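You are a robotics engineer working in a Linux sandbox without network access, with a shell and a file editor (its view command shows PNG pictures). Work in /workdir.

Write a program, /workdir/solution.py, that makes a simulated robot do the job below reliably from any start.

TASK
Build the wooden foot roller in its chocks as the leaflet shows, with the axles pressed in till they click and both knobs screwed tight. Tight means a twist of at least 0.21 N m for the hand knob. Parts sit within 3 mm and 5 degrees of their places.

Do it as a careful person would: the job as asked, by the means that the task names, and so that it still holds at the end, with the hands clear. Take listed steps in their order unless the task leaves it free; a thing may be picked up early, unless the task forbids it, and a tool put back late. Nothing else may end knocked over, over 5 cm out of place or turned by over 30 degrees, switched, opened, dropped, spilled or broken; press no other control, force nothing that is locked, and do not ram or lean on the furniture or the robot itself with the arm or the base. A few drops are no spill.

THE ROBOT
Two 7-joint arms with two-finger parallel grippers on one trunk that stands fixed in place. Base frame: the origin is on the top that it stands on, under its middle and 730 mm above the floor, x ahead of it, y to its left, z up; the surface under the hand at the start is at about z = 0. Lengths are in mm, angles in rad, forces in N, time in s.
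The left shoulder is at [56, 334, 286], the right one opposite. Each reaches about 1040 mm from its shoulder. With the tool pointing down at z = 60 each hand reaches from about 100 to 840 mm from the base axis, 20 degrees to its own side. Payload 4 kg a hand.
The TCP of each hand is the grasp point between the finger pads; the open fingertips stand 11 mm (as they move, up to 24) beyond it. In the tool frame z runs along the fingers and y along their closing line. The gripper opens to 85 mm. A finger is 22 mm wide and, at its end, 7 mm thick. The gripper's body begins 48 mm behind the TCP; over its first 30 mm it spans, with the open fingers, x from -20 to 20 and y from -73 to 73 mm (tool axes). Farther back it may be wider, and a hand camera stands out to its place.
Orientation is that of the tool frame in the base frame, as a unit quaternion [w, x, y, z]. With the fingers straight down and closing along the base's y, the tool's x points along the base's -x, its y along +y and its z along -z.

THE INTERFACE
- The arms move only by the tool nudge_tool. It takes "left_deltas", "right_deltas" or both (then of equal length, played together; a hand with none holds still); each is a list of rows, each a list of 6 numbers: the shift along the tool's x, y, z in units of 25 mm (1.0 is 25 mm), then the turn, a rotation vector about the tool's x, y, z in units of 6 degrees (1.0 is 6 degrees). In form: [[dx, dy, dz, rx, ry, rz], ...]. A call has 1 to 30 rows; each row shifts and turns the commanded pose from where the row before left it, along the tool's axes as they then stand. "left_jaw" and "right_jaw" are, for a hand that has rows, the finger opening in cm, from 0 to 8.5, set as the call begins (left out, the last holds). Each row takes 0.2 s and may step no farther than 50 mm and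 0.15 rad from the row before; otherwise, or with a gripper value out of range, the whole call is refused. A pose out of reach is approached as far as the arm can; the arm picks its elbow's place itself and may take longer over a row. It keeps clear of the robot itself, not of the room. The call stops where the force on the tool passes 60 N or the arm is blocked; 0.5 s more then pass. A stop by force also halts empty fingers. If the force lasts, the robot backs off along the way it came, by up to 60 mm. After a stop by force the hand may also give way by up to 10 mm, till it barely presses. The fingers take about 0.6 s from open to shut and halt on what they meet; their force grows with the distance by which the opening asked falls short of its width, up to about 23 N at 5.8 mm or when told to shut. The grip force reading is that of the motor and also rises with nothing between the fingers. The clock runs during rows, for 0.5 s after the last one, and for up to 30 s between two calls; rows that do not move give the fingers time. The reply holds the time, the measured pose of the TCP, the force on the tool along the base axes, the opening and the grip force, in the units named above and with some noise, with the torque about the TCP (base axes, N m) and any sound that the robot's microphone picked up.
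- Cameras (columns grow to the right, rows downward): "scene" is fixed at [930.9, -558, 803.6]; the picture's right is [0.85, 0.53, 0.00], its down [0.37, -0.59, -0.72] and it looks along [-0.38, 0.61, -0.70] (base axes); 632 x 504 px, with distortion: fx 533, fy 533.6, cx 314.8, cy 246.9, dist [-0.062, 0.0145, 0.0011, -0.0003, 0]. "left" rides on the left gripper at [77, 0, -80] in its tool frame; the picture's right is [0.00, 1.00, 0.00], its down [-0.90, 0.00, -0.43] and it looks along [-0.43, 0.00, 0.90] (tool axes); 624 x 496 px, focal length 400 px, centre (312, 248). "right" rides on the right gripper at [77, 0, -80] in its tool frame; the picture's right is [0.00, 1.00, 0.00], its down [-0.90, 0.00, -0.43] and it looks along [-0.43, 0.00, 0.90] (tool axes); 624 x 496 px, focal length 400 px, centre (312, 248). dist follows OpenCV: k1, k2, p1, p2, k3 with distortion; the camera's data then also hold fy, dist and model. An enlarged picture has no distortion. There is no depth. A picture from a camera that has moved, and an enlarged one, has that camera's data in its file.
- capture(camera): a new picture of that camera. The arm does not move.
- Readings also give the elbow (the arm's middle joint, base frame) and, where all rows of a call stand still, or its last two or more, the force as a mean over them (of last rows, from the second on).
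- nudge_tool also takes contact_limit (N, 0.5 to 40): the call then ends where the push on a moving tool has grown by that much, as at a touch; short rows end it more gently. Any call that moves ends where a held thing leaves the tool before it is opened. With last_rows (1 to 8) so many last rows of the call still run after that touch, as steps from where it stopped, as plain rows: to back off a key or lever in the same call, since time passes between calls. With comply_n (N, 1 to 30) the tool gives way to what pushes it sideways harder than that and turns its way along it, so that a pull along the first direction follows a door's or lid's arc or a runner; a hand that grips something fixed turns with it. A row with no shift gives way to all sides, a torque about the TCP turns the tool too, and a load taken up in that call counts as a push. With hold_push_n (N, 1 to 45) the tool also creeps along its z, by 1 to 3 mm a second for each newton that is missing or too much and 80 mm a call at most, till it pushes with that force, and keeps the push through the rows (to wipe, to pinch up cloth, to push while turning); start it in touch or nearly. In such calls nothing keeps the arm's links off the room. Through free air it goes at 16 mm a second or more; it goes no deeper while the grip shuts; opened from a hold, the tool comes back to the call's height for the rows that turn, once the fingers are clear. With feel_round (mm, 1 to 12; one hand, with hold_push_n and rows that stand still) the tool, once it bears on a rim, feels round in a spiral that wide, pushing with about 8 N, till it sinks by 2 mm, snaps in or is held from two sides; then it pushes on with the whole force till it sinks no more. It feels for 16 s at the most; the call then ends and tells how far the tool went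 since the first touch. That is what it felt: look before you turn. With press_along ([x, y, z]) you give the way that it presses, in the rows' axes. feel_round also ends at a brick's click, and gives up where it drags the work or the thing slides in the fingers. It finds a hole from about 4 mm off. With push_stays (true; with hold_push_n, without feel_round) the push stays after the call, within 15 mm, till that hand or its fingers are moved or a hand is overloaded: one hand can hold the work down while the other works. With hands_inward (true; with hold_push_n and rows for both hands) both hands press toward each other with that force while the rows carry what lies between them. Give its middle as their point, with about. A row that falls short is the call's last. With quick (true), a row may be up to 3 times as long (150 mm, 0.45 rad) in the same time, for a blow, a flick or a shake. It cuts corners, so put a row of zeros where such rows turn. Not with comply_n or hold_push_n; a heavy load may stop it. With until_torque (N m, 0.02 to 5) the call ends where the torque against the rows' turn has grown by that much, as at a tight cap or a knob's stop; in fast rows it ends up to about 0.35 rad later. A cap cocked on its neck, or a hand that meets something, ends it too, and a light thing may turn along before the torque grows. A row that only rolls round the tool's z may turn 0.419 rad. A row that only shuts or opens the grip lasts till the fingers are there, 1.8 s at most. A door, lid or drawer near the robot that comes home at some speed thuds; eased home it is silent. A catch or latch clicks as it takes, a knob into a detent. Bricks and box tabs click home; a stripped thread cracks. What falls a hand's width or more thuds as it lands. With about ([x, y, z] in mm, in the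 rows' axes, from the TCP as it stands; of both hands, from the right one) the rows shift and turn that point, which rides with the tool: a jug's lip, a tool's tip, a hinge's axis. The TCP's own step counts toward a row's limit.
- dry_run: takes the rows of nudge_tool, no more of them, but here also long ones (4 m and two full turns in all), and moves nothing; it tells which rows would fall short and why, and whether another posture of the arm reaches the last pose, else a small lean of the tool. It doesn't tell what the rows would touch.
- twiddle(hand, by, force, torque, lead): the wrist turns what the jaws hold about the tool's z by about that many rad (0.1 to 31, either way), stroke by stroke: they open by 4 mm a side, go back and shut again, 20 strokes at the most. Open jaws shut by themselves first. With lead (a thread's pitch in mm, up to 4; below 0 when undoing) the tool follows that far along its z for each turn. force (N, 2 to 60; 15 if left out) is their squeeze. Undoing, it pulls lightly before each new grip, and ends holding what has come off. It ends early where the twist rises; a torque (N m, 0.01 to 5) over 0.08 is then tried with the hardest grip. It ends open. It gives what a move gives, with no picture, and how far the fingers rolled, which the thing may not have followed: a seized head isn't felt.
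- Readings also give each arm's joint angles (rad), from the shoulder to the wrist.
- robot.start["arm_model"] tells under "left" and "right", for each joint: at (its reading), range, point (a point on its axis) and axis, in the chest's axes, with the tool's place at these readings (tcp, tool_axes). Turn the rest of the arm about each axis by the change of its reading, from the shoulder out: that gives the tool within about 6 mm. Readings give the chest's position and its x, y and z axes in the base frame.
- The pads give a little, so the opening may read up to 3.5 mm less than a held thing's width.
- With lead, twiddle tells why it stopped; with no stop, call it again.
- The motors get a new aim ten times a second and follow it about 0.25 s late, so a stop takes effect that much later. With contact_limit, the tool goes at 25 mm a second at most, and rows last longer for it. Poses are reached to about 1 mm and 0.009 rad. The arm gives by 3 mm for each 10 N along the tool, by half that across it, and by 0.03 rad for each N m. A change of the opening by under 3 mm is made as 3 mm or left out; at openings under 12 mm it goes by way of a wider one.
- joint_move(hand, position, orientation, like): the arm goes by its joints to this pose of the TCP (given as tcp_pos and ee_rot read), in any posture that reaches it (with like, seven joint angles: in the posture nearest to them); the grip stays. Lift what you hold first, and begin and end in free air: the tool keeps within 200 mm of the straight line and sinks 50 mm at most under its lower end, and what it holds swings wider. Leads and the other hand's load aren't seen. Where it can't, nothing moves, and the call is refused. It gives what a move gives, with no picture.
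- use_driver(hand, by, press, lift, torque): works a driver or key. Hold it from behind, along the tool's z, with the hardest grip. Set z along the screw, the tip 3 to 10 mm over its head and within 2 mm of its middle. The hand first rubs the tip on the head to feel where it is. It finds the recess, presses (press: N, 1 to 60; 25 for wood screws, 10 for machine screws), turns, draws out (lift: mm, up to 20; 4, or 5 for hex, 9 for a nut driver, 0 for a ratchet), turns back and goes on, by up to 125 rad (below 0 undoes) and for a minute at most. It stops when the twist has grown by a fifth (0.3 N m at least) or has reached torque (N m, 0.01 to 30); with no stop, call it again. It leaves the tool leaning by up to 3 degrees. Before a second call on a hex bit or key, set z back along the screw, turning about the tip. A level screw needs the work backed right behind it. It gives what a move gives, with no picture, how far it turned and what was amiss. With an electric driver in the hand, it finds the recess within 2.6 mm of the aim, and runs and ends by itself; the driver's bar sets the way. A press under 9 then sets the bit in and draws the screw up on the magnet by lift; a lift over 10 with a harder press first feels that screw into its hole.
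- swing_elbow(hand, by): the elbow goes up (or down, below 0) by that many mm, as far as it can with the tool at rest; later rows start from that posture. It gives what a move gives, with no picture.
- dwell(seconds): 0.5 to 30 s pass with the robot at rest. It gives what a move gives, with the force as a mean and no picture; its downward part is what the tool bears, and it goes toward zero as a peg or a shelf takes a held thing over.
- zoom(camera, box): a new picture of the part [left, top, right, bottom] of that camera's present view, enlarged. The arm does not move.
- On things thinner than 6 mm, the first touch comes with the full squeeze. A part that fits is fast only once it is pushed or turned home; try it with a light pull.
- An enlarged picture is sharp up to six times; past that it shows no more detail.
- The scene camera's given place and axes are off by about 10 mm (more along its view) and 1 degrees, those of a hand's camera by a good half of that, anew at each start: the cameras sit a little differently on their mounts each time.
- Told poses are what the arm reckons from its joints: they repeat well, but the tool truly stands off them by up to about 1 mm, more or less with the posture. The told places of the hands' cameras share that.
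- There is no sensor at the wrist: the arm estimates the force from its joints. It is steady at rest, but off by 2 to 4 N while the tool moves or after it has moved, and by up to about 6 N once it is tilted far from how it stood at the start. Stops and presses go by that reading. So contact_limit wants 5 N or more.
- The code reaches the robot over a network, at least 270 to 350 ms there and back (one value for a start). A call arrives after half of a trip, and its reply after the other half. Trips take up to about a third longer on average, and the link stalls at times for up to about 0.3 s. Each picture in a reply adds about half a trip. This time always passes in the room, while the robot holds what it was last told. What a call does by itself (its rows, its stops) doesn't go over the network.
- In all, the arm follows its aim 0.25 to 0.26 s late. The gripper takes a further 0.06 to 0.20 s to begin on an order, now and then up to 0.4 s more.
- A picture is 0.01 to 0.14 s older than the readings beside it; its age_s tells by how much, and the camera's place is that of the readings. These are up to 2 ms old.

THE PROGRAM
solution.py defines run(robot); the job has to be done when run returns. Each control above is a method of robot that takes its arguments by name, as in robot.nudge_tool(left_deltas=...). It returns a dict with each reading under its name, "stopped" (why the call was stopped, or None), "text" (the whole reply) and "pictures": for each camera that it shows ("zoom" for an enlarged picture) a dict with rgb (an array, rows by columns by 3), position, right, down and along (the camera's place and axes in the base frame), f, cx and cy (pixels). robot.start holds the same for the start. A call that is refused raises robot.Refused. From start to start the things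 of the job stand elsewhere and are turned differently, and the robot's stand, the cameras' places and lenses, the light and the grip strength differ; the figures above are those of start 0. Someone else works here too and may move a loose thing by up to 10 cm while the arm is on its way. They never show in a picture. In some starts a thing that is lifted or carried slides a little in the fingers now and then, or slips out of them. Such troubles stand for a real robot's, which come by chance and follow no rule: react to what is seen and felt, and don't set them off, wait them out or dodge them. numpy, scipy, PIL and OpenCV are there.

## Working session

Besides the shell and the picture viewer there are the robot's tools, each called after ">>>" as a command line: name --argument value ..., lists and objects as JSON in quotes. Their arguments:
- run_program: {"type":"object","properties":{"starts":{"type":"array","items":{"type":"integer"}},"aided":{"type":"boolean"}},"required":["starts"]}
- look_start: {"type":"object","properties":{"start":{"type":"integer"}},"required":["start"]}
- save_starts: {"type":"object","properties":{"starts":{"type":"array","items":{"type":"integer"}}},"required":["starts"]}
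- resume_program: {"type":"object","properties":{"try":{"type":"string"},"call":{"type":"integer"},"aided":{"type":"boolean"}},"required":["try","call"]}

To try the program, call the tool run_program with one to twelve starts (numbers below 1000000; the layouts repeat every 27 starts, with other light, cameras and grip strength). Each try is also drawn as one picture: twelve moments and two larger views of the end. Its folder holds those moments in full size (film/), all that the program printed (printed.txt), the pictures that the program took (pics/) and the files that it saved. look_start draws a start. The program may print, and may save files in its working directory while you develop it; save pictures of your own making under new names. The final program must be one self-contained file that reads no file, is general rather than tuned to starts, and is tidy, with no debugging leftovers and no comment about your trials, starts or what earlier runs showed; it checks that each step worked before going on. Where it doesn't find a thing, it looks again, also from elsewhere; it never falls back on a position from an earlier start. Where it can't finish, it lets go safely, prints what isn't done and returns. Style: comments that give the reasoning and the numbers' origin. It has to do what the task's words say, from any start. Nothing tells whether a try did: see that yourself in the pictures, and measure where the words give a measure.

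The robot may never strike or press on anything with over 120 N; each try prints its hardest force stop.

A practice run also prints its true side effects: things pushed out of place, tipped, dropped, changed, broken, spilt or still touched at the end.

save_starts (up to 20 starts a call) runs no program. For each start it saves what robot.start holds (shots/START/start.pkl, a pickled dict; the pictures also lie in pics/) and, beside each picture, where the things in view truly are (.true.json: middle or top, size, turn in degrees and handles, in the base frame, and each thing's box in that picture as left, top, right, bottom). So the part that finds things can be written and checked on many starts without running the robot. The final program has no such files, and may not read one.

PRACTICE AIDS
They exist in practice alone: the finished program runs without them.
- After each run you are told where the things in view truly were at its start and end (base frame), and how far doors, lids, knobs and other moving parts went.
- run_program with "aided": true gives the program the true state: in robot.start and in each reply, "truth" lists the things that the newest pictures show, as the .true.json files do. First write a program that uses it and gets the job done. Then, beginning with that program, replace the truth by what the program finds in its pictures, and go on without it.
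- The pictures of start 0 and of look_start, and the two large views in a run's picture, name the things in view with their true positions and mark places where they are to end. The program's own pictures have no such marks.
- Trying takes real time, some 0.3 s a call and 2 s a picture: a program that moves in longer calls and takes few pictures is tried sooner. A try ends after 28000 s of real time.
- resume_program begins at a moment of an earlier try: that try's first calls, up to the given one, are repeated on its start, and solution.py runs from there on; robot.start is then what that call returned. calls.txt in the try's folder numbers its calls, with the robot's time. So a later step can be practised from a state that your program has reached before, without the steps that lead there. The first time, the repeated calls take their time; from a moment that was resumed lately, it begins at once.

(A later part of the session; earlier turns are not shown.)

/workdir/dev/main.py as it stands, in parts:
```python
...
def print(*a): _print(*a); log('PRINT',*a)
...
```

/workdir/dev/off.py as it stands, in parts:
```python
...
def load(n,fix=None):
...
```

```bash
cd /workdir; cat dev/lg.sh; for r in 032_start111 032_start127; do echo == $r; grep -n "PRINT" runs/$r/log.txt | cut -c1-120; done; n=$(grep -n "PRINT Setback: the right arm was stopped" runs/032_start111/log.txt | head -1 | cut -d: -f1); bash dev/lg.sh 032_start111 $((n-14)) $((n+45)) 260
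```

```text
# lg.sh RUN from to [width]: raw log lines, compact
sed -n "$2,$3p" runs/$1/log.txt | sed -E "s/'contact_limit': /CL/; s/stopped in row ([0-9]+) \((right|left) hand\):/r\1/; s/the commanded pose.*//; s/'(right|left)_jaw': /jaw/; s/ off \[.*//; s/<_l2|<g//g; s/the (right|left) tool went since the first touch/went/" | cut -c1-${4:-150}
== 032_start111
406:PRINT Setback: the right arm was stopped.
414:PRINT Setback: the right arm was stopped.
418:PRINT Setback: the right arm was stopped.
420:PRINT Setback: the right arm was stopped.
423:PRINT Setback: the right arm fell short of a pose.
427:PRINT Setback: there is no free spot for the studded part.
428:PRINT Setback: there is no free spot for the studded part.
697:PRINT The foot roller is built.
== 032_start127
337:PRINT Setback: the fingers shut to 0 mm where 32 were expected.
499:PRINT Setback: the right arm was stopped.
715:PRINT The foot roller is built.
## sight studded[331.7, -429.1, 16.0][1.0, -0.05, -0.0]
669.0 r rise<travel<take   -> [278.6, -428.9, 205.4] y-180.0 F[0.7, 0.4, -0.4] gap 84.8 
671.4 r travel<take  {jaw5.4} -> [339.8, -430.1, 204.9] y176.8 F[1.2, -1.5, -0.5] gap 54.0 
672.6 r travel<take   -> [339.6, -429.7, 170.1] y176.8 F[0.3, -2.3, 2.7] gap 54.0 
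673.6 r descend<take   -> [339.8, -429.6, 170.4] y176.8 F[0.3, -2.1, 2.7] gap 54.0 
680.4 r touches<descend<take  {CL7.0} -> [339.3, -429.5, 29.4] y176.8 F[0.5, -1.9, 2.9] gap 54.0 
682.5 r set_jaw<close_on<take  {jaw0.0} -> [339.4, -429.3, 29.6] y176.8 F[0.6, -2.0, 3.0] gap 32.0 
684.2 r rise<take   -> [339.7, -429.2, 54.6] y176.8 F[1.0, -2.1, -0.6] gap 32.0 
686.1 r rise<take   -> [339.1, -429.8, 214.7] y177.3 F[1.0, -2.3, -0.5] gap 32.0 
## take True right yaw -183 tilt -30 turn 90 along 0.0 ends False cost 56 load [ 0.1  0.  15.6]
688.8 r travel<put_down   -> [339.9, -429.7, 214.4] y177.0 F[0.5, -1.2, -0.2] gap 32.0 
691.4 r travel<put_down   -> [545.0, -415.7, 214.2] y110.1 F[-1.2, -1.0, 0.6] gap 32.0 
693.8 r travel<put_down   -> [544.4, -415.7, 215.8] y110.2 F[0.3, -0.4, -1.1] gap 32.0 ['the right upper arm leant on something, up to 16 N']
695.0 r travel<put_down   -> [545.4, -413.2, 199.0] y110.0 F[0.1, -0.2, -0.5] gap 32.0 ['the right upper arm leant on something, up to 36 N', 'hardest press of base, trunk or arm so far: 62 N', 'stops so far: 1', 'r2 the arm was blocked (upper arm on something
PRINT Setback: the right arm was stopped.
696.9 l set_jaw<release<let_go  {jaw5.8} -> [378.5, 539.9, 340.3] y90.2 F[0.5, -1.5, 0.3] gap 58.3 ['the right upper arm leant on something, up to 19 N', 'hardest press of base, trunk or arm so far: 62 N', 'stops so far: 1']
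698.1 l riseo_home<let_go   -> [377.7, 540.1, 400.6] y90.2 F[1.5, -0.1, 0.2] gap 58.3 ['the right upper arm leant on something, up to 18 N', 'hardest press of base, trunk or arm so far: 62 N', 'stops so far: 1']
699.4 l go_home<let_go joint_move  -> [379.2, 541.1, 400.2] y90.2 F[1.2, -0.1, 0.9] gap 58.3 ['the right upper arm leant on something, up to 17 N', 'hardest press of base, trunk or arm so far: 62 N', 'stops so far: 1']
702.5 r rise<travel<put_down   -> [545.2, -413.0, 213.6] y110.2 F[0.5, -0.7, -1.7] gap 32.0 ['the right upper arm leant on something, up to 24 N', 'hardest press of base, trunk or arm so far: 62 N', 'stops so far: 1']
703.9 r travel<put_down   -> [615.8, -418.1, 214.0] y130.1 F[0.9, 0.1, 0.0] gap 32.0 ['hardest press of base, trunk or arm so far: 62 N', 'stops so far: 1']
705.8 r travel<put_down   -> [616.1, -416.1, 72.7] y130.2 F[1.5, 0.3, -0.2] gap 32.0 ['the right upper arm leant on something, up to 24 N', 'hardest press of base, trunk or arm so far: 62 N', 'stops so far: 1']
707.6 r touches<put_down  {CL7.0} -> [619.7, -411.4, 64.5] y130.2 F[0.0, -1.3, -1.0] gap 32.0 ['the right upper arm leant on something, up to 42 N', 'hardest press of base, trunk or arm so far: 69 N', 'stops so far: 2', 'r5 the arm was blocked (upper arm on so
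PRINT Setback: the right arm was stopped.
710.3 r rise<travel<put_down   -> [618.9, -412.7, 211.4] y130.2 F[0.1, 0.0, -1.5] gap 32.0 ['the right upper arm leant on something, up to 30 N', 'hardest press of base, trunk or arm so far: 69 N', 'stops so far: 2']
711.4 r travel<put_down   -> [614.9, -445.3, 212.1] y130.0 F[0.3, 0.4, -0.5] gap 32.0 ['hardest press of base, trunk or arm so far: 69 N', 'stops so far: 2']
714.4 r travel<put_down   -> [617.4, -442.7, 89.9] y129.9 F[1.0, -0.5, -0.4] gap 32.0 ['the right upper arm leant on something, up to 29 N', 'hardest press of base, trunk or arm so far: 69 N', 'stops so far: 3', 'r5 the arm was blocked (upper arm on something 
PRINT Setback: the right arm was stopped.
717.4 r touches<let_go  {CL7.0} -> [614.8, -439.6, 79.4] y129.9 F[0.2, 0.4, -1.6] gap 32.0 ['the right upper arm leant on something, up to 38 N', 'hardest press of base, trunk or arm so far: 69 N', 'stops so far: 4', 'r8 the arm was blocked (upper arm on somet
PRINT Setback: the right arm was stopped.
719.4 r rise<travel<survey   -> [615.7, -439.6, 215.2] y130.1 F[-0.9, -0.3, -0.7] gap 32.0 ['the right upper arm leant on something, up to 8 N', 'hardest press of base, trunk or arm so far: 69 N', 'stops so far: 4']
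722.0 r travel<survey   -> [615.2, -438.9, 215.0] y129.8 F[-0.9, -1.2, 0.0] gap 32.0 ['right hand out of reach, approached as far as the arm can: row 6 (row 6: joint 1, 5 at its end (1 is at the shoulder); short by 1.0 mm and 0.07 rad)', 'hardest press of base
PRINT Setback: the right arm fell short of a pose.
723.7 l set_jaw<release<let_go  {jaw6.8} -> [379.3, 540.9, 400.2] y90.2 F[1.0, -0.3, 0.4] gap 68.4 ['hardest press of base, trunk or arm so far: 69 N', 'stops so far: 4']
724.7 l riseo_home<let_go   -> [379.3, 540.9, 400.2] y90.2 F[1.0, -0.1, 0.4] gap 68.4 ['hardest press of base, trunk or arm so far: 69 N', 'stops so far: 4']
725.8 l go_home<let_go joint_move  -> [379.3, 540.9, 400.2] y90.2 F[1.0, -0.2, 0.5] gap 68.4 ['hardest press of base, trunk or arm so far: 69 N', 'stops so far: 4']
PRINT Setback: there is no free spot for the studded part.
PRINT Setback: there is no free spot for the studded part.
773.4 r touches<let_go  {CL7.0} -> [615.2, -437.5, 66.0] y129.8 F[-1.4, -0.9, 2.1] gap 32.0 ['hardest press of base, trunk or arm so far: 69 N', 'stops so far: 4']
775.1 r touches<let_go  {CL7.0} -> [614.4, -437.5, 53.7] y129.8 F[-1.3, -0.3, 2.5] gap 32.0 ['hardest press of base, trunk or arm so far: 69 N', 'stops so far: 4', 'r5 TOUCH']
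776.8 r set_jaw<release<let_go  {jaw4.2} -> [614.5, -437.6, 53.6] y129.8 F[-0.7, -0.5, 1.8] gap 41.6 ['hardest press of base, trunk or arm so far: 69 N', 'stops so far: 4']
780.2 r riseo_home<let_go   -> [613.8, -436.7, 400.1] y129.8 F[-0.2, -1.2, -0.1] gap 41.6 ['hardest press of base, trunk or arm so far: 69 N', 'stops so far: 4']
791.3 r go_home<let_go joint_move  -> [380.0, -540.0, 399.7] y-90.0 F[-0.3, -0.6, 0.0] gap 41.6 ['hardest press of base, trunk or arm so far: 69 N', 'stops so far: 4']
793.5 r travel<survey  {jaw8.5} -> [557.6, -540.3, 310.0] y-90.0 F[0.2, -0.8, 0.8] gap 85.1 ['hardest press of base, trunk or arm so far: 69 N', 'stops so far: 4']
   PIC v065 survey
796.0 r travel<survey  {jaw8.5} -> [557.1, -430.3, 310.2] y-90.0 F[0.0, -2.0, 1.1] gap 85.1 ['hardest press of base, trunk or arm so far: 69 N', 'stops so far: 4']
   PIC v066 survey
798.3 r travel<survey  {jaw8.5} -> [556.8, -320.3, 310.7] y-90.0 F[0.3, -1.6, 0.4] gap 85.1 ['hardest press of base, trunk or arm so far: 69 N', 'stops so far: 4']
   PIC v067 survey
800.6 r travel<survey  {jaw8.5} -> [557.3, -209.6, 310.8] y-90.0 F[0.1, -2.5, -0.4] gap 85.1 ['hardest press of base, trunk or arm so far: 69 N', 'stops so far: 4']
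   PIC v068 survey
802.9 r travel<survey  {jaw8.5} -> [557.0, -100.3, 310.8] y-90.0 F[-1.1, -1.3, 0.6] gap 85.1 ['hardest press of base, trunk or arm so far: 69 N', 'stops so far: 4']
   PIC v069 survey
806.9 r travel<park<use   -> [379.2, -539.7, 340.2] y-90.0 F[0.5, 0.3, 0.0] gap 85.1 ['hardest press of base, trunk or arm so far: 69 N', 'stops so far: 4']
809.5 l travel<survey  {jaw8.5} -> [556.0, 389.6, 310.0] y90.2 F[2.0, -1.2, 0.7] gap 85.1 ['hardest press of base, trunk or arm so far: 69 N', 'stops so far: 4']
   PIC v070 survey
811.8 l travel<survey  {jaw8.5} -> [556.1, 280.1, 310.6] y90.1 F[1.4, -1.1, 0.7] gap 85.1 ['hardest press of base, trunk or arm so far: 69 N', 'stops so far: 4']
   PIC v071 survey
814.1 l travel<survey  {jaw8.5} -> [555.8, 169.8, 310.0] y90.1 F[1.6, -1.2, -0.2] gap 85.1 ['hardest press of base, trunk or arm so far: 69 N', 'stops so far: 4']
   PIC v072 survey
816.5 l travel<survey  {jaw8.5} -> [555.6, 60.3, 309.7] y90.1 F[2.2, -0.2, 0.4] gap 85.1 ['hardest press of base, trunk or arm so far: 69 N', 'stops so far: 4']
```

```bash
cd /workdir; for f in $(grep -l "leant on\|was blocked" runs/*/log.txt); do echo "$f $(grep -c 'leant on' $f) $(grep -o 'hardest press of base, trunk or arm so far: [0-9]* N' $f | tail -1) | $(grep -o "the [a-z]* [a-z ]* leant on [a-z ]*" $f | sort | uniq -c | tr '\n' ';')"; done; grep -o "the arm was blocked.*" runs/032_start111/log.txt | head -2 | cut -c1-300; n=499; bash dev/lg.sh 032_start127 $((n-12)) $((n+8)) 330; python3 - <<'E'
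import pickle
d=pickle.load(open('/workdir/shots/3/start.pkl','rb'))
for h in ('right',):
    m=d['arm_model'][h]; print({k:(v if k!='x' else 0) for k,v in m.items()})
E
```

```text
runs/019_start37/log.txt 0  | 
runs/032_start111/log.txt 12 hardest press of base, trunk or arm so far: 69 N |      12 the right upper arm leant on something;
runs/032_start127/log.txt 1 hardest press of base, trunk or arm so far: 67 N |       1 the right upper arm leant on something;
the arm was blocked (upper arm on something outside)']
the arm was blocked (upper arm on something outside)']
821.1 r travel<take  {jaw5.4} -> [342.5, -383.2, 204.3] y174.0 F[-0.3, -1.0, -3.3] gap 54.4 
822.3 r travel<take   -> [342.4, -382.8, 168.9] y174.0 F[0.3, 0.9, -1.5] gap 54.4 
823.3 r descend<take   -> [342.4, -382.8, 169.2] y174.0 F[-0.1, 0.3, -1.2] gap 54.4 
829.7 r touches<descend<take  {CL7.0} -> [342.5, -382.9, 30.1] y174.0 F[-0.9, -0.6, -0.9] gap 54.4 
831.8 r set_jaw<close_on<take  {jaw0.0} -> [342.6, -383.0, 30.2] y174.0 F[-0.7, -0.6, -0.9] gap 32.0 
833.4 r rise<take   -> [343.0, -382.4, 55.2] y174.0 F[0.6, -0.5, -2.5] gap 32.0 
835.4 r rise<take   -> [343.0, -382.9, 216.7] y173.9 F[-0.7, 0.0, -4.0] gap 32.0 
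## take True right yaw -186 tilt -30 turn 90 along 0.0 ends False cost 57 load [-0.6 -0.  16.8]
837.6 r travel<put_down   -> [342.2, -382.6, 215.8] y174.3 F[-0.9, -1.2, -1.9] gap 32.0 
840.2 r travel<put_down   -> [546.0, -367.0, 216.1] y110.0 F[-1.1, 0.2, 0.6] gap 32.0 
842.6 r travel<put_down   -> [545.8, -366.8, 216.8] y109.9 F[-1.9, -0.6, -0.6] gap 32.0 
844.8 r travel<put_down   -> [547.8, -363.2, 165.8] y109.7 F[1.8, -0.6, -1.3] gap 32.0 ['the right upper arm leant on something, up to 33 N', 'hardest press of base, trunk or arm so far: 67 N', 'stops so far: 1', 'r3 the arm was blocked (upper arm on something outside)']
PRINT Setback: the right arm was stopped.
846.8 l set_jaw<release<let_go  {jaw5.9} -> [381.1, 540.2, 339.9] y90.0 F[0.7, -2.0, -0.3] gap 59.6 ['hardest press of base, trunk or arm so far: 67 N', 'stops so far: 1']
848.0 l riseo_home<let_go   -> [381.3, 540.1, 400.1] y90.0 F[0.6, 0.1, -0.7] gap 59.6 ['hardest press of base, trunk or arm so far: 67 N', 'stops so far: 1']
849.5 l go_home<let_go joint_move  -> [379.9, 540.1, 399.6] y90.0 F[1.0, -0.3, -1.6] gap 59.6 ['hardest press of base, trunk or arm so far: 67 N', 'stops so far: 1']
854.1 r rise<travel<put_down   -> [547.8, -363.1, 216.1] y109.5 F[-1.0, -0.1, -1.2] gap 32.0 ['hardest press of base, trunk or arm so far: 67 N', 'stops so far: 1']
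856.7 r travel<put_down   -> [547.5, -363.6, 216.5] y109.6 F[-0.3, -0.7, -0.2] gap 32.0 ['hardest press of base, trunk or arm so far: 67 N', 'stops so far: 1']
858.1 r travel<put_down   -> [590.9, -368.4, 215.0] y129.8 F[0.1, 0.8, -2.2] gap 32.0 ['hardest press of base, trunk or arm so far: 67 N', 'stops so far: 1']
860.5 r travel<put_down   -> [590.7, -368.0, 215.9] y130.2 F[0.6, -1.1, 0.3] gap 32.0 ['hardest press of base, trunk or arm so far: 67 N', 'stops so far: 1']
862.3 r travel<put_down   -> [590.5, -369.0, 73.1] y129.9 F[0.4, -1.4, -0.6] gap 32.0 ['hardest press of base, trunk or arm so far: 67 N', 'stops so far: 1']
{'at': [-0.60947, 0.51644, -1.24878, 1.44077, 0.48782, 1.52873, 2.52322], 'range': [[-3.05433, 3.05433], [-2.19911, 2.19911], [-3.05433, 3.05433], [0.03491, 2.53073], [-3.05433, 3.05433], [-2.04204, 2.04204], [-3.05433, 3.05433]], 'point': [[60.0, -330.0, -128.3], [56.9, -334.4, 0.0], [138.4, -399.1, 183.0], [220.5, -453.9, 368.9], [387.1, -328.7, 363.1], [473.3, -267.3, 358.6], [473.2, -267.2, 191.2]], 'axis': [[0.0, 0.0, 1.0], [0.5725, 0.8199, 0.0], [-0.4049, 0.2827, -0.8696], [-0.4952, 0.7317, 0.4684], [-0.8147, -0.5784, 0.0423], [-0.5789, 0.8154, 0.0001], [0.0002, 0.0, 1.0]], 'slides': [False, False, False, False, False, False, False], 'tcp': [473.2, -267.2, 49.1], 'tool_axes': [[-1.0, 0.001, 0.0002], [0.001, 1.0, 0.0], [-0.0002, 0.0, -1.0]]}
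```

View /workdir/runs/032_start111/film.png

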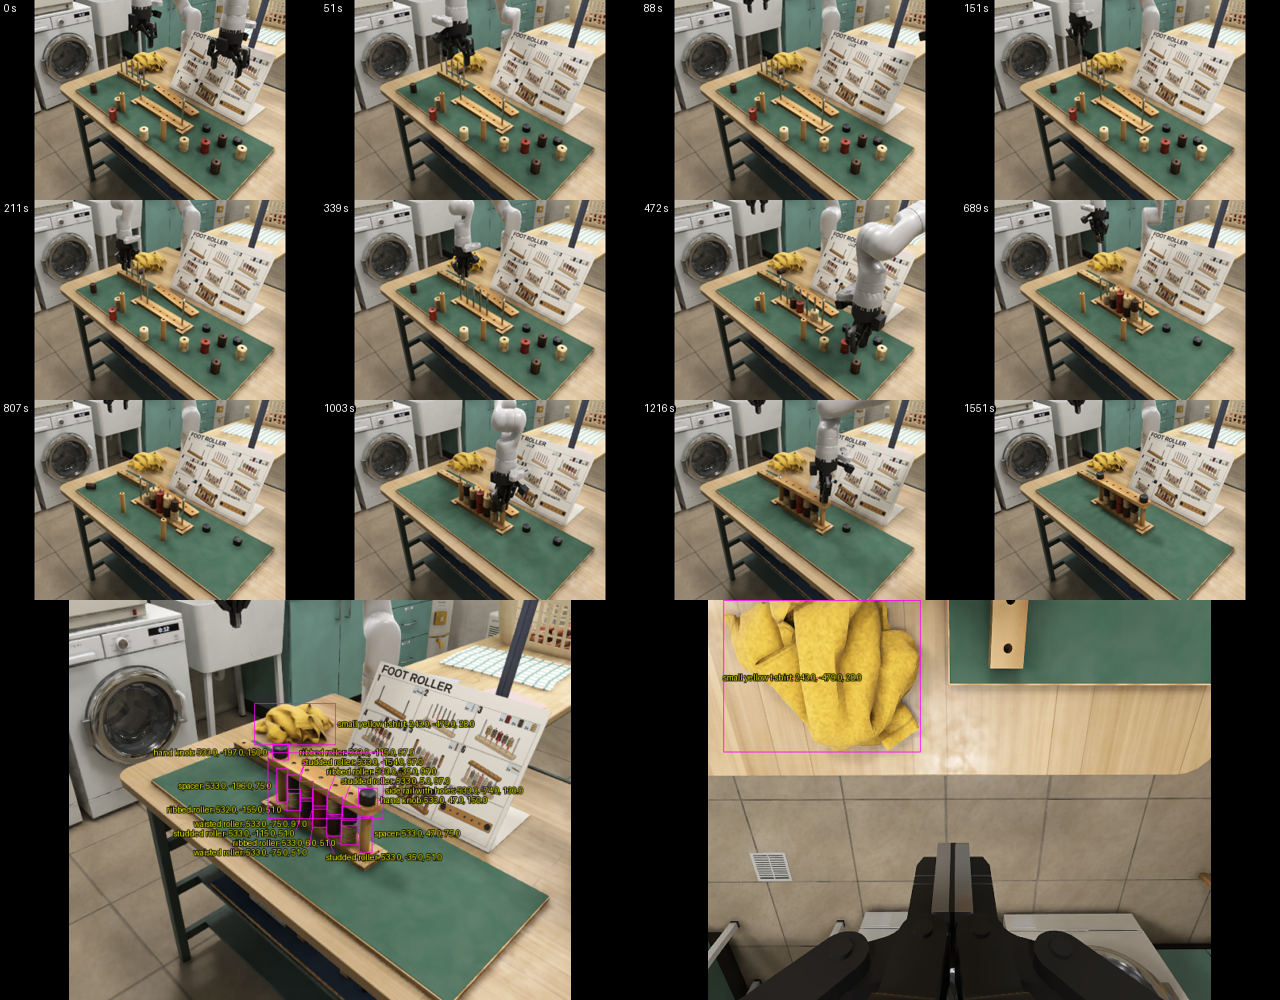

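```bash
cd /workdir; python3 - <<'E'
import pickle,glob,numpy as np
for r,a,b in (('032_start111',58,66),('032_start127',92,102),('032_start115',56,66),('032_start119',90,102)):
    print(r)
    for i in range(a,b):
        try: e=pickle.load(open(f'runs/{r}/v{i:03d}.pkl','rb'))
        except Exception: continue
        s=e['state']; h=e['hand']
        if e['tag']!='survey': print('  ',i,e['tag'],h,s['time'],s[h+'_tcp_pos'],s[h+'_joint angles'],s[h+'_elbow'])
# elbow statistics
E=[]
for f in glob.glob('runs/032_*/v*.pkl'):
    e=pickle.load(open(f,'rb')); s=e['state']; h=e['hand']; E.append((s[h+'_elbow'][2],f[5:],e['tag'],h,s[h+'_elbow'],s[h+'_joint angles']))
E.sort(); print(np.percentile([e[0] for e in E],[0,1,5,25,50])); [print(e[1:]) for e in E[:6]]
E
cat dev/e21.py | head -30
```

```text
032_start111
   58 sight left 469.9 [620.8, 265.5, 136.4] [-0.187, 0.834, -0.592, 1.293, 0.471, 1.152, 1.129] [363.0, 394.0, 571.0]
   59 sight right 508.3 [625.9, -236.7, 135.9] [0.101, 0.778, -0.119, 1.264, 0.096, 1.108, -1.798] [354.1, -305.9, 585.9]
   60 sight left 546.5 [507.1, 288.3, 134.9] [-0.271, 0.595, -0.538, 1.744, 0.368, 0.906, 1.148] [283.0, 398.0, 636.0]
   61 sight left 575.6 [503.1, 210.1, 136.0] [-0.021, 0.588, -0.429, 1.71, 0.3, 0.908, 0.691] [291.2, 340.9, 637.2]
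   62 sight left 604.2 [568.7, 185.5, 134.8] [-0.007, 0.738, -0.49, 1.449, 0.372, 1.047, 1.007] [341.0, 338.0, 598.9]
   63 sight left 632.3 [613.4, 129.0, 136.3] [0.124, 0.86, -0.468, 1.182, 0.377, 1.183, 0.974] [374.8, 296.9, 563.0]
   64 sight right 667.0 [278.7, -428.6, 194.7] [-1.855, -0.297, -0.93, 2.428, -0.618, 0.826, 1.337] [87.8, -205.0, 686.9]
032_start127
   92 sight right 686.8 [681.9, -217.9, 135.1] [-0.068, 1.002, -0.649, 0.953, 0.552, 1.333, 1.105] [411.1, -360.0, 516.1]
   93 sight left 721.4 [629.3, 328.4, 137.2] [-0.309, 0.852, -0.623, 1.269, 0.496, 1.173, 1.23] [357.0, 431.9, 566.0]
   94 sight left 751.4 [616.9, 238.8, 136.5] [-0.147, 0.838, -0.607, 1.292, 0.482, 1.157, 1.077] [365.9, 381.9, 569.9]
   95 sight left 780.9 [445.2, 233.0, 136.7] [-0.215, 0.52, -0.648, 1.911, 0.415, 0.846, 0.922] [259.8, 381.0, 653.0]
   96 sight right 816.3 [283.6, -372.0, 194.0] [-1.346, -0.361, -0.791, 2.478, -0.527, 0.737, 0.738] [18.9, -181.9, 678.0]
032_start115
   56 sight right 529.1 [460.1, 128.5, 136.4] [0.567, 0.953, -0.677, 1.079, 0.56, 1.281, 0.389] [351.0, -153.1, 533.0]
   57 sight right 561.6 [391.0, -288.3, 134.8] [-0.185, 0.351, -0.389, 2.115, 0.204, 0.709, -0.333] [199.1, -362.0, 682.0]
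   58 sight left 599.8 [575.4, 197.8, 136.1] [-0.096, 0.777, -0.621, 1.429, 0.478, 1.089, 0.958] [350.0, 363.9, 589.0]
   59 sight left 632.0 [456.6, 241.4, 135.9] [-0.239, 0.541, -0.649, 1.881, 0.424, 0.86, 0.939] [266.1, 387.2, 649.0]
   60 sight left 662.6 [552.7, 306.2, 134.9] [-0.417, 0.761, -0.798, 1.574, 0.599, 1.07, 1.724] [319.1, 453.0, 594.0]
   61 sight left 696.4 [628.2, 145.1, 135.6] [0.044, 0.911, -0.602, 1.136, 0.494, 1.236, 0.953] [389.9, 321.8, 546.8]
   62 sight left 727.1 [596.5, -129.4, 135.3] [0.668, 1.22, -0.284, 0.33, 0.274, 1.609, -0.586] [373.1, 89.9, 432.1]
   63 sight right 764.1 [278.6, -343.0, 193.4] [-1.381, -0.487, -0.829, 2.491, -0.628, 0.836, 0.796] [13.8, -133.9, 655.1]
   64 sight right 819.4 [624.3, -304.4, 135.2] [-2.571, -1.133, -1.742, 1.281, -1.1, 1.545, 2.239] [376.0, -112.1, 458.9]
   65 sight right 850.7 [633.1, -195.7, 183.9] [-2.449, -1.096, -1.723, 1.101, -1.082, 1.656, 1.963] [342.1, -79.0, 472.0]
032_start119
   90 sight left 679.4 [626.0, 291.9, 136.3] [-0.258, 0.857, -0.654, 1.279, 0.524, 1.175, 1.14] [363.0, 417.1, 563.9]
   91 sight left 710.3 [613.1, 231.0, 135.3] [-0.157, 0.846, -0.656, 1.307, 0.52, 1.157, 1.037] [368.0, 385.9, 568.0]
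   92 sight right 744.1 [593.0, -184.1, 136.5] [-0.061, 0.815, -0.623, 1.349, 0.49, 1.127, 0.78] [363.0, -355.1, 576.9]
   93 sight right 774.6 [275.6, -238.2, 194.1] [-0.108, -0.199, -0.557, 2.45, 0.01, 0.623, -0.461] [-25.9, -326.7, 698.0]
   94 sight right 815.8 [550.2, -253.3, 135.4] [-0.223, 0.707, -0.628, 1.573, 0.469, 1.016, 1.031] [322.0, -396.0, 608.0]
   95 sight right 842.8 [634.3, -95.2, 183.6] [0.166, 0.915, -0.572, 0.937, 0.449, 1.398, 0.948] [388.0, -281.4, 545.1]
   96 sight left 877.4 [633.7, 142.5, 186.2] [0.063, 0.874, -0.6, 1.028, 0.459, 1.361, 0.99] [380.0, 316.0, 558.9]
   97 grip_top_rail left 908.4 [423.2, -6.1, 259.6] [0.361, 0.564, -0.651, 1.365, 0.337, 1.325, 0.55] [269.1, 257.9, 644.0]
   98 grip_top_rail left 918.9 [422.1, 24.0, 36.8] [0.38, 0.813, -0.501, 1.735, 0.543, 0.738, 0.415] [344.0, 223.0, 577.0]
   99 sight left 952.5 [481.2, 377.0, 203.4] [-0.817, 0.559, -0.798, 1.682, 0.145, 1.082, 1.6] [203.9, 495.0, 644.9]
   100 sight left 1286.9 [461.1, 324.5, 202.1] [-0.559, 0.38, -0.494, 1.843, -0.103, 0.941, 1.56] [187.0, 417.0, 678.1]
[430.1   455.124 515.88  571.    638.1  ]
('032_start115/v066.pkl', 'sight', 'right', [338.9, -49.0, 430.1], [-2.386, -1.206, -1.812, 0.454, -1.197, 1.794, 1.267])
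('032_start115/v062.pkl', 'sight', 'left', [373.1, 89.9, 432.1], [0.668, 1.22, -0.284, 0.33, 0.274, 1.609, -0.586])
('032_start115/v068.pkl', 'grip_top_rail', 'right', [133.0, 57.1, 434.0], [-1.791, -1.197, -1.761, 1.815, -1.243, 1.307, 1.881])
('032_start127/v059.pkl', 'sight', 'right', [354.0, -67.9, 434.9], [0.742, 1.215, -0.461, 0.36, 0.428, 1.6, -0.028])
('032_start128/v063.pkl', 'sight', 'right', [443.0, -241.0, 435.0], [0.248, 1.22, -0.963, 0.304, 0.764, 1.967, 2.595])
('032_start111/v057.pkl', 'sight', 'right', [426.9, -196.0, 442.0], [0.368, 1.201, -0.625, 0.449, 0.578, 1.571, 0.944])

def run(robot):
    job=Job(_Rob(robot))
    for a in job.arms: a.go_home()
    arm=job.arms[0]
    arm.travel(np.array([660.,-30,330]),45,jaw=0); print(arm.touches(np.array([660.,-30,152]),5),arm.pos)
    print([(arm.touches(arm.aim+[-50,50,0],20),arm.pos.round(),arm.read("ft_force")) for _ in range(4)]); arm.move(arm.aim+[10,-10,0],loaded=True); arm.rise(360,loaded=True); arm.go_home(); robot.capture(camera='scene')
```

```bash
cd /workdir; python3 - <<'E'
import pickle,glob,numpy as np,collections
from scipy.spatial.transform import Rotation as Ro
E=[]
for f in sorted(glob.glob('runs/0[23]*/v*.pkl')):
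    e=pickle.load(open(f,'rb')); s=e['state']; h=e['hand']; sd=1 if h=='left' else -1
    S=np.array([57,334*sd,286.]); R=Ro.from_quat(np.roll(s[h+'_ee_rot'],-1)).as_matrix(); W=np.array(s[h+'_tcp_pos'])-310*R[:,2]; El=np.array(s[h+'_elbow'])
    u=(W-S)/np.linalg.norm(W-S); left=np.cross([0,0,1],u); left/=np.linalg.norm(left); up=np.cross(u,left)
    sw=np.degrees(np.arctan2(-sd*(El-S)@left,(El-S)@up))   # + = inward
    E.append((sw,s[h+'_joint angles'][1],f[5:-4],e['tag'],h,s[h+'_tcp_pos'],El.tolist(),s[h+'_joint angles']))
sw=np.array([e[0] for e in E]); j2=np.array([e[1] for e in E])
print(len(E),np.percentile(sw,[0,1,5,50,95,99,100]).round(), np.percentile(j2,[0,1,5,50]).round(2))
print('j2<0.05',collections.Counter((e[2].split('/')[0],e[3]) for e in E if e[1]<0.05))
print('inward with j2>0'); [print('  ',round(e[0]),e[2:]) for e in sorted([e for e in E if e[1]>0.05],key=lambda e:-e[0])[:8]]
print('outward'); [print('  ',round(e[0]),e[2:]) for e in sorted([e for e in E if e[1]>0.05],key=lambda e:e[0])[:4]]
E
```

```text
6252 [-80. -43. -36. -18.  -1.   2.  75.] [-1.3  -0.04  0.03  0.56]
j2<0.05 Counter({('029_start88', 'survey'): 47, ('024_start69', 'survey'): 34, ('025_start55', 'survey'): 34, ('029_start103', 'survey'): 34, ('029_start92', 'survey'): 34, ('020_start61', 'survey'): 20, ('029_start81', 'survey'): 20, ('029_start87', 'survey'): 20, ('029_start86', 'survey'): 17, ('025_start75', 'survey'): 12, ('025_start62', 'survey'): 8, ('020_start64', 'survey'): 5, ('020_start65', 'survey'): 5, ('020_start74', 'survey'): 5, ('024_start66', 'survey'): 5, ('024_start71', 'survey'): 5, ('025_start56', 'survey'): 5, ('025_start58', 'survey'): 5, ('025_start69', 'survey'): 5, ('025_start77', 'survey'): 5, ('025_start80', 'survey'): 5, ('029_start106', 'survey'): 5, ('029_start84',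 'survey'): 5, ('032_start115', 'sight'): 5, ('032_start119', 'survey'): 5, ('032_start127', 'survey'): 4, ('020_start61', 'sight'): 3, ('029_start87', 'sight'): 2, ('029_start87', 'grip_top_rail'): 2, ('032_start115', 'grip_top_rail'): 2, ('020_start65', 'sight'): 1, ('024_start46', 'sight'): 1, ('025_start55', 'sight'): 1, ('029_start81', 'sight'): 1, ('029_start84', 'sight'): 1, ('029_start86', 'sight'): 1, ('029_start88', 'sight'): 1, ('032_start111', 'sight'): 1, ('032_start119', 'sight'): 1, ('032_start127', 'sight'): 1})
inward with j2>0
   20 ('020_start61/v221', 'sight', 'left', [530.1, 53.0, 202.0], [254.0, 102.1, 581.8], [0.887, 0.784, 0.508, 1.124, -0.12, 1.428, -2.035])
   17 ('029_start84/v140', 'sight', 'left', [476.2, 143.8, 205.6], [210.1, 151.8, 637.1], [0.899, 0.578, 0.545, 1.51, -0.052, 1.246, -2.018])
   11 ('029_start84/v089', 'sight', 'right', [626.5, -236.3, 136.5], [343.9, -245.0, 583.9], [0.309, 0.777, 0.288, 1.276, -0.23, 1.119, -1.567])
   11 ('032_start127/v113', 'sight', 'left', [469.4, 119.2, 202.3], [195.9, 170.0, 649.9], [0.897, 0.517, 0.389, 1.587, 0.077, 1.126, -1.805])
   11 ('024_start46/v069', 'sight', 'left', [469.6, 120.3, 202.2], [196.0, 171.9, 651.8], [0.888, 0.511, 0.387, 1.593, 0.072, 1.117, -1.792])
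   10 ('029_start88/v083', 'sight', 'left', [539.8, -33.6, 210.1], [277.1, 86.0, 551.0], [0.86, 0.883, 0.265, 0.838, 0.035, 1.543, -1.988])
   9 ('029_start88/v284', 'sight', 'right', [322.1, 24.8, 205.9], [86.1, -183.8, 680.0], [1.436, 0.353, 0.454, 1.845, 0.096, 0.841, -1.075])
   8 ('020_start52/v087', 'sight', 'right', [676.8, -424.7, 136.0], [388.1, -358.1, 549.0], [-0.068, 0.894, 0.201, 1.021, -0.162, 1.241, -0.623])
outward
   -80 ('029_start88/v222', 'sight', 'right', [625.6, -518.8, 197.2], [397.1, -540.0, 426.0], [-0.529, 1.246, -1.454, 0.579, 1.276, 2.03, 3.044])
   -58 ('029_start106/v066', 'sight', 'right', [520.7, -43.0, 194.1], [424.0, -286.1, 493.0], [0.147, 1.07, -1.134, 0.941, 0.742, 1.749, 2.419])
   -58 ('029_start86/v083', 'sight', 'right', [436.3, -153.0, 210.4], [367.0, -447.0, 549.1], [-0.332, 0.911, -1.354, 1.524, 0.641, 1.503, 1.862])
   -58 ('025_start62/v174', 'sight', 'right', [683.9, -268.5, 135.5], [422.0, -441.1, 470.0], [-0.274, 1.131, -1.108, 0.981, 0.953, 1.47, 1.518])
```

```bash
cd /workdir && wc -l src/* && cat src/30_arm*
```

```text
   98 src/00_head.py
  281 src/10_view.py
  435 src/20_parts.py
  252 src/30_arm.py
  111 src/40_room.py
  574 src/50_job.py
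 1751 total


# ---------------------------------------------------------------------------
# The arms
# ---------------------------------------------------------------------------

class Trouble(Exception):
    """The job can't go on; the message says why."""


class Setback(Exception):
    """A step went wrong in a way that a look round and a new try may mend."""


def tool_axes(yaw, tilt=0.0):
    """The tool's axes as columns. At yaw 0 the fingers close along y and the camera is on the robot's side.

    A tilt turns the tool about the fingers' closing line, the camera's side upward.
    """
    return Rotation.from_euler("ZY", [yaw, 180 + tilt], degrees=True).as_matrix()


class Load:
    """What a hand holds, with its middle and its axis in the tool frame, and the tilt at which it is to be set down."""

    def __init__(self, kind, middle, axis, tilt=0):
        self.kind, self.axis, self.tilt = kind, axis, tilt
        self.middle = np.multiply(middle, [1, 0, 1])   # the fingers centre it between them
        self.slide = 2 * SLIDE if kind == "axle" else SLIDE   # an axle is held twice as deep as the rest

    def resting(self, spot, yaw):
        """Its middle, its axis and the TCP when it rests on this spot."""
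        radius, length = SIZES.get(self.kind, (0, RAIL_THICKNESS))
        rot = tool_axes(yaw, self.tilt)
        axis = rot @ self.axis
        middle = spot + UP * (abs(axis[2]) * length / 2 + level(axis) * radius)
        return middle, axis, middle - rot @ self.middle

    @property
    def hang(self):
        """How far it reaches under the TCP."""
        return self.resting(np.zeros(3), 0)[2][2]


class Arm:
    """One arm with its hand and camera. It keeps track of the commanded pose, as rows are steps from it."""

    REACH = 728.0   # from shoulder to wrist, just short of the 735 mm of the straight arm

    def __init__(self, robot, hand):
        self.robot, self.hand = robot, hand
        self.side = 1 if hand == "left" else -1
        self.reply = robot.start
        self.fix = np.zeros(6)       # the camera's mounting error
        self.offset = np.zeros(3)    # from the TCP's reading to the TCP that goes with the camera's told place
        self.rail = None             # the base rail as this arm measures it
        self.load = None
        self.clicks = 0              # how many it has heard
        self.shoulder = np.array(robot.start["chest position"]) + robot.start["arm_model"][hand]["point"][1]
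        self.adopt()

    def read(self, name):
        return np.array(self.reply[f"{self.hand}_{name}"], float)

    @property
    def pos(self):
        return self.read("tcp_pos") + self.offset

    @property
    def rot(self):
        return Rotation.from_quat(np.roll(self.read("ee_rot"), -1)).as_matrix()

    @property
    def gap(self):
        return float(self.read("finger_gap"))

    def said(self, words):
        return words in self.reply["text"]

    def call(self, control, **arguments):
        self.reply = getattr(self.robot, control)(**arguments)
        self.clicks += self.said("snap") or self.said("click")
        if self.said("left the tool"):
            self.load = None
            self.adopt()
            raise Setback(f"a part slipped out of the {self.hand} hand")

    def adopt(self, near_yaw=None):
        """Takes the measured pose for the commanded one, as after a stop or a control that moves by itself."""
        self.aim, self.aim_rot = self.pos, self.rot
        if near_yaw is None:   # the last joint is in the middle of its range at a yaw of about 150 to the arm's side
            near_yaw = self.side * (150 - np.degrees(self.read("joint angles")[6]))
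        self.yaw = near_yaw + wrap(bearing(self.aim_rot[:, 1]) - 90 - near_yaw)
        self.tilt = float(np.degrees(np.arctan2(self.aim_rot[2, 0], -self.aim_rot[2, 2])))

    def wrist(self, pos, yaw, tilt):
        """The wrist's place for this pose, from the shoulder."""
        return pos - WRIST * tool_axes(yaw, tilt)[:, 2] - self.shoulder

    def reaches(self, pos, yaw=0.0, tilt=0.0):
        return 300 < np.linalg.norm(self.wrist(pos, yaw, tilt)) < self.REACH - 3

    def within_reach(self, pos, yaw, tilt):
        """The place itself or, if it is too far, the nearest one at its height. High waypoints are drawn in so."""
        wrist = self.wrist(pos, yaw, tilt)
        beyond = level(wrist) - np.sqrt(self.REACH ** 2 - wrist[2] ** 2)
        return pos - max(beyond, 0.0) * at_height(wrist, 0) / level(wrist)

    def rows(self, poses):
        """The rows that lead from the commanded pose through these (place, yaw, tilt)."""
        rows, pos, rot = [], self.aim, self.aim_rot
        for place, yaw, tilt in poses:
            after = tool_axes(yaw, tilt)
            turn = Rotation.from_matrix(rot.T @ after).as_rotvec(degrees=True)
            rows.append(np.r_[rot.T @ (place - pos) / 25, turn / 6].tolist())
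            pos, rot = place, after
        return rows

    def line(self, pos, yaw, tilt, step, turn):
        """Poses on the way from the commanded one to this one, at most `step` mm and `turn` degrees apart."""
        start, end = np.r_[self.aim, self.yaw, self.tilt], np.r_[pos, yaw, tilt]
        count = np.ceil(max(1, np.linalg.norm(pos - self.aim) / step, np.linalg.norm((end - start)[3:]) / turn))
        return [(self.within_reach(p[:3], p[3], p[4]), p[3], p[4]) for p in np.linspace(start, end, int(count) + 1)[1:]]

    def can_take(self, pos, yaw, tilt):
        """Whether the joints allow this pose, coming down to it from above."""
        over = at_height(pos, 230)
        poses = self.line(over, yaw, 0, 150, 40) + [(self.within_reach(over, yaw, tilt), yaw, tilt), (pos, yaw, tilt)]
        return "every row is in reach" in self.robot.dry_run(**{f"{self.hand}_deltas": self.rows(poses)})["text"]

    def move(self, pos=None, yaw=None, tilt=None, jaw=None, step=40.0, rest=0, loaded=False, **options):
        """Goes in a straight line, `step` mm a row, and rests for some rows. False if a contact limit ended it.

        A loaded arm gives way, so that its reading says nothing of the commanded pose.
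        """
        pos = self.aim if pos is None else np.array(pos, float)
        yaw = self.yaw if yaw is None else yaw
        tilt = self.tilt if tilt is None else tilt
        length = np.linalg.norm(pos - self.aim)
        poses = self.line(pos, yaw, tilt, step, 7.5)   # a row may turn by 8.6 degrees
        rows = self.rows(poses) + [[0.0] * 6] * rest
        if jaw is not None:
            options[f"{self.hand}_jaw"] = jaw / 10
        for first in range(0, len(rows), 30):
            self.call("nudge_tool", **{f"{self.hand}_deltas": rows[first:first + 30]}, **options)
            if self.reply["stopped"]:
                self.adopt((self.yaw + yaw) / 2)
                if self.said("as much as was asked"):
                    return False
                raise Setback(f"the {self.hand} arm was stopped")
        self.aim, self.aim_rot, self.yaw, self.tilt = poses[-1][0], tool_axes(yaw, tilt), yaw, tilt
        if not loaded:
            self.learn(0.3 if length < 30 else 0.1)
        return True

    def learn(self, share):
        """Puts a share of the miss down to the commanded pose; the rest is chance (0.35 mm, 2 after a long move)."""
        miss, twist = self.pos - self.aim, Rotation.from_matrix(self.rot @ self.aim_rot.T).as_rotvec()
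        if np.linalg.norm(miss) > 12 or np.linalg.norm(twist) > 0.1:
            self.adopt(self.yaw)
            raise Setback(f"the {self.hand} arm fell short of a pose")
        self.aim = self.aim + share * miss
        self.aim_rot = Rotation.from_rotvec(share * twist).as_matrix() @ self.aim_rot

    def rise(self, z, **options):
        self.move(at_height(self.aim, z), **options)

    def travel_height(self, tilt=0.0):
        """The height at which the fingers, their load and, in a hand tilted its way, the camera pass well over the rods."""
        camera = -(tool_axes(0, tilt) @ [95, 0, -78])[2]
        return ROD_TOP + 25 + max(28, camera, self.load.hang + self.load.slide - 17 if self.load else 0)

    def travel(self, pos, yaw, tilt=0.0, jaw=None):
        """Goes up, across and down to a pose."""
        safe = self.travel_height(min(tilt, self.tilt))
        if self.aim[2] < safe - 3:
            self.rise(safe)
        over = at_height(pos, max(safe, pos[2]))
        if abs(yaw - self.yaw) > 20:   # a leaning hand that swings round would bend the wrist beyond its range
            if abs(self.tilt) > 16:
                self.move(tilt=0)
            if abs(tilt) > 16:
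                self.move(over, yaw, 0, jaw)
        self.move(over, yaw, tilt, jaw, rest=int(safe <= pos[2]))
        if safe > pos[2]:
            self.move(pos, rest=1)

    def go_home(self):
        """Goes by its joints to a pose beside the table's middle, in a posture with the elbow up and the wrist free."""
        self.rise(max(self.aim[2], 400), loaded=True)
        turn = np.roll(Rotation.from_matrix(tool_axes(self.side * 90)).as_quat(), 1)
        self.call("joint_move", hand=self.hand, position=[380.0, self.side * 540.0, 400.0], orientation=turn.tolist(),
                  like=[-0.9, 0.3, -0.4, 1.5, 0.1, 1.4, 1.9])
        self.adopt(self.side * 90)

    def park(self):
        """Makes way for the other arm."""
        place = np.array([380.0, self.side * 540.0, 340.0])
        if level(self.aim - place) > 10:
            self.travel(place, self.side * 90)

    def touches(self, pos, limit=7.0, speed=25):
        """Goes to a place at so many mm a second; True if it met something on the way. The force reading wanders by 4 N."""
        return not self.move(pos, step=0.2 * speed, contact_limit=limit)

    def set_jaw(self, gap):
        self.move(jaw=gap, rest=3, loaded=True)

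    def descend(self, pos):
        """Comes straight down to a grip, feeling its way. A first stop may be the force reading's wander."""
        self.move(at_height(pos, self.aim[2]))
        if self.touches(pos) and self.touches(pos) and self.pos[2] > pos[2] + 3:
            raise Setback("the hand met something on its way down to a part")

    def close_on(self, width):
        """Shuts the fingers and checks that something this wide is between them."""
        self.set_jaw(0)
        if not width - 5 < self.gap < width + 3:   # the pads give by up to 3.5 mm
            found = self.gap
            self.set_jaw(min(max(width, found) + 16, 85))
            raise Setback(f"the fingers shut to {found:.0f} mm where {width:.0f} were expected")

    def release(self, jaw):
        self.set_jaw(jaw)
        self.load = None

    def look(self):
        return View(self.robot.capture(camera=self.hand)["pictures"][self.hand], self.pos, self.gap, self.fix)

    def calibrate(self):
        """Finds the base rail and, from its holes as seen from all round, the camera's mounting error."""
        for place in ([440, 0, 330], [440, -90, 360], [440, 90, 360], [400, 0, 400]):
            self.travel(np.array(place, float), self.side * 20, jaw=85)
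            views = [self.look()]
            rail = find_base_rail(views[0])
            if rail is not None:
                break
        else:
            raise Trouble("the base rail is not to be seen")
        for along, ahead, z, yaw in ((0, -20, 215, 25), (-20, 0, 230, 70), (40, 0, 240, 110), (0, 10, 215, 160),
                                     (40, 70, 270, 180)):
            self.travel(rail.point(self.side * along, ahead, z), self.side * yaw)
            views.append(self.look())
        for _ in range(2):   # the second round measures the holes with the corrected camera
            self.fix, rail, count, error = adjust_camera(views, rail, self.fix)
        if count < 4 or error > 0.6:
            raise Trouble("too few of the base rail's holes show to set the camera by them")
        # The camera's told place is off the TCP's reading by its mount, which turns with the tool, and by a level offset.
        terms = np.concatenate([np.c_[np.eye(3, 2), view.tool_rot] for view in views])
        spans = np.concatenate([view.told_pos - view.tool_pos for view in views])
        self.rail, self.offset = rail, at_height(np.linalg.lstsq(terms, spans, rcond=None)[0], 0)
        self.aim = self.aim + self.offset
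```

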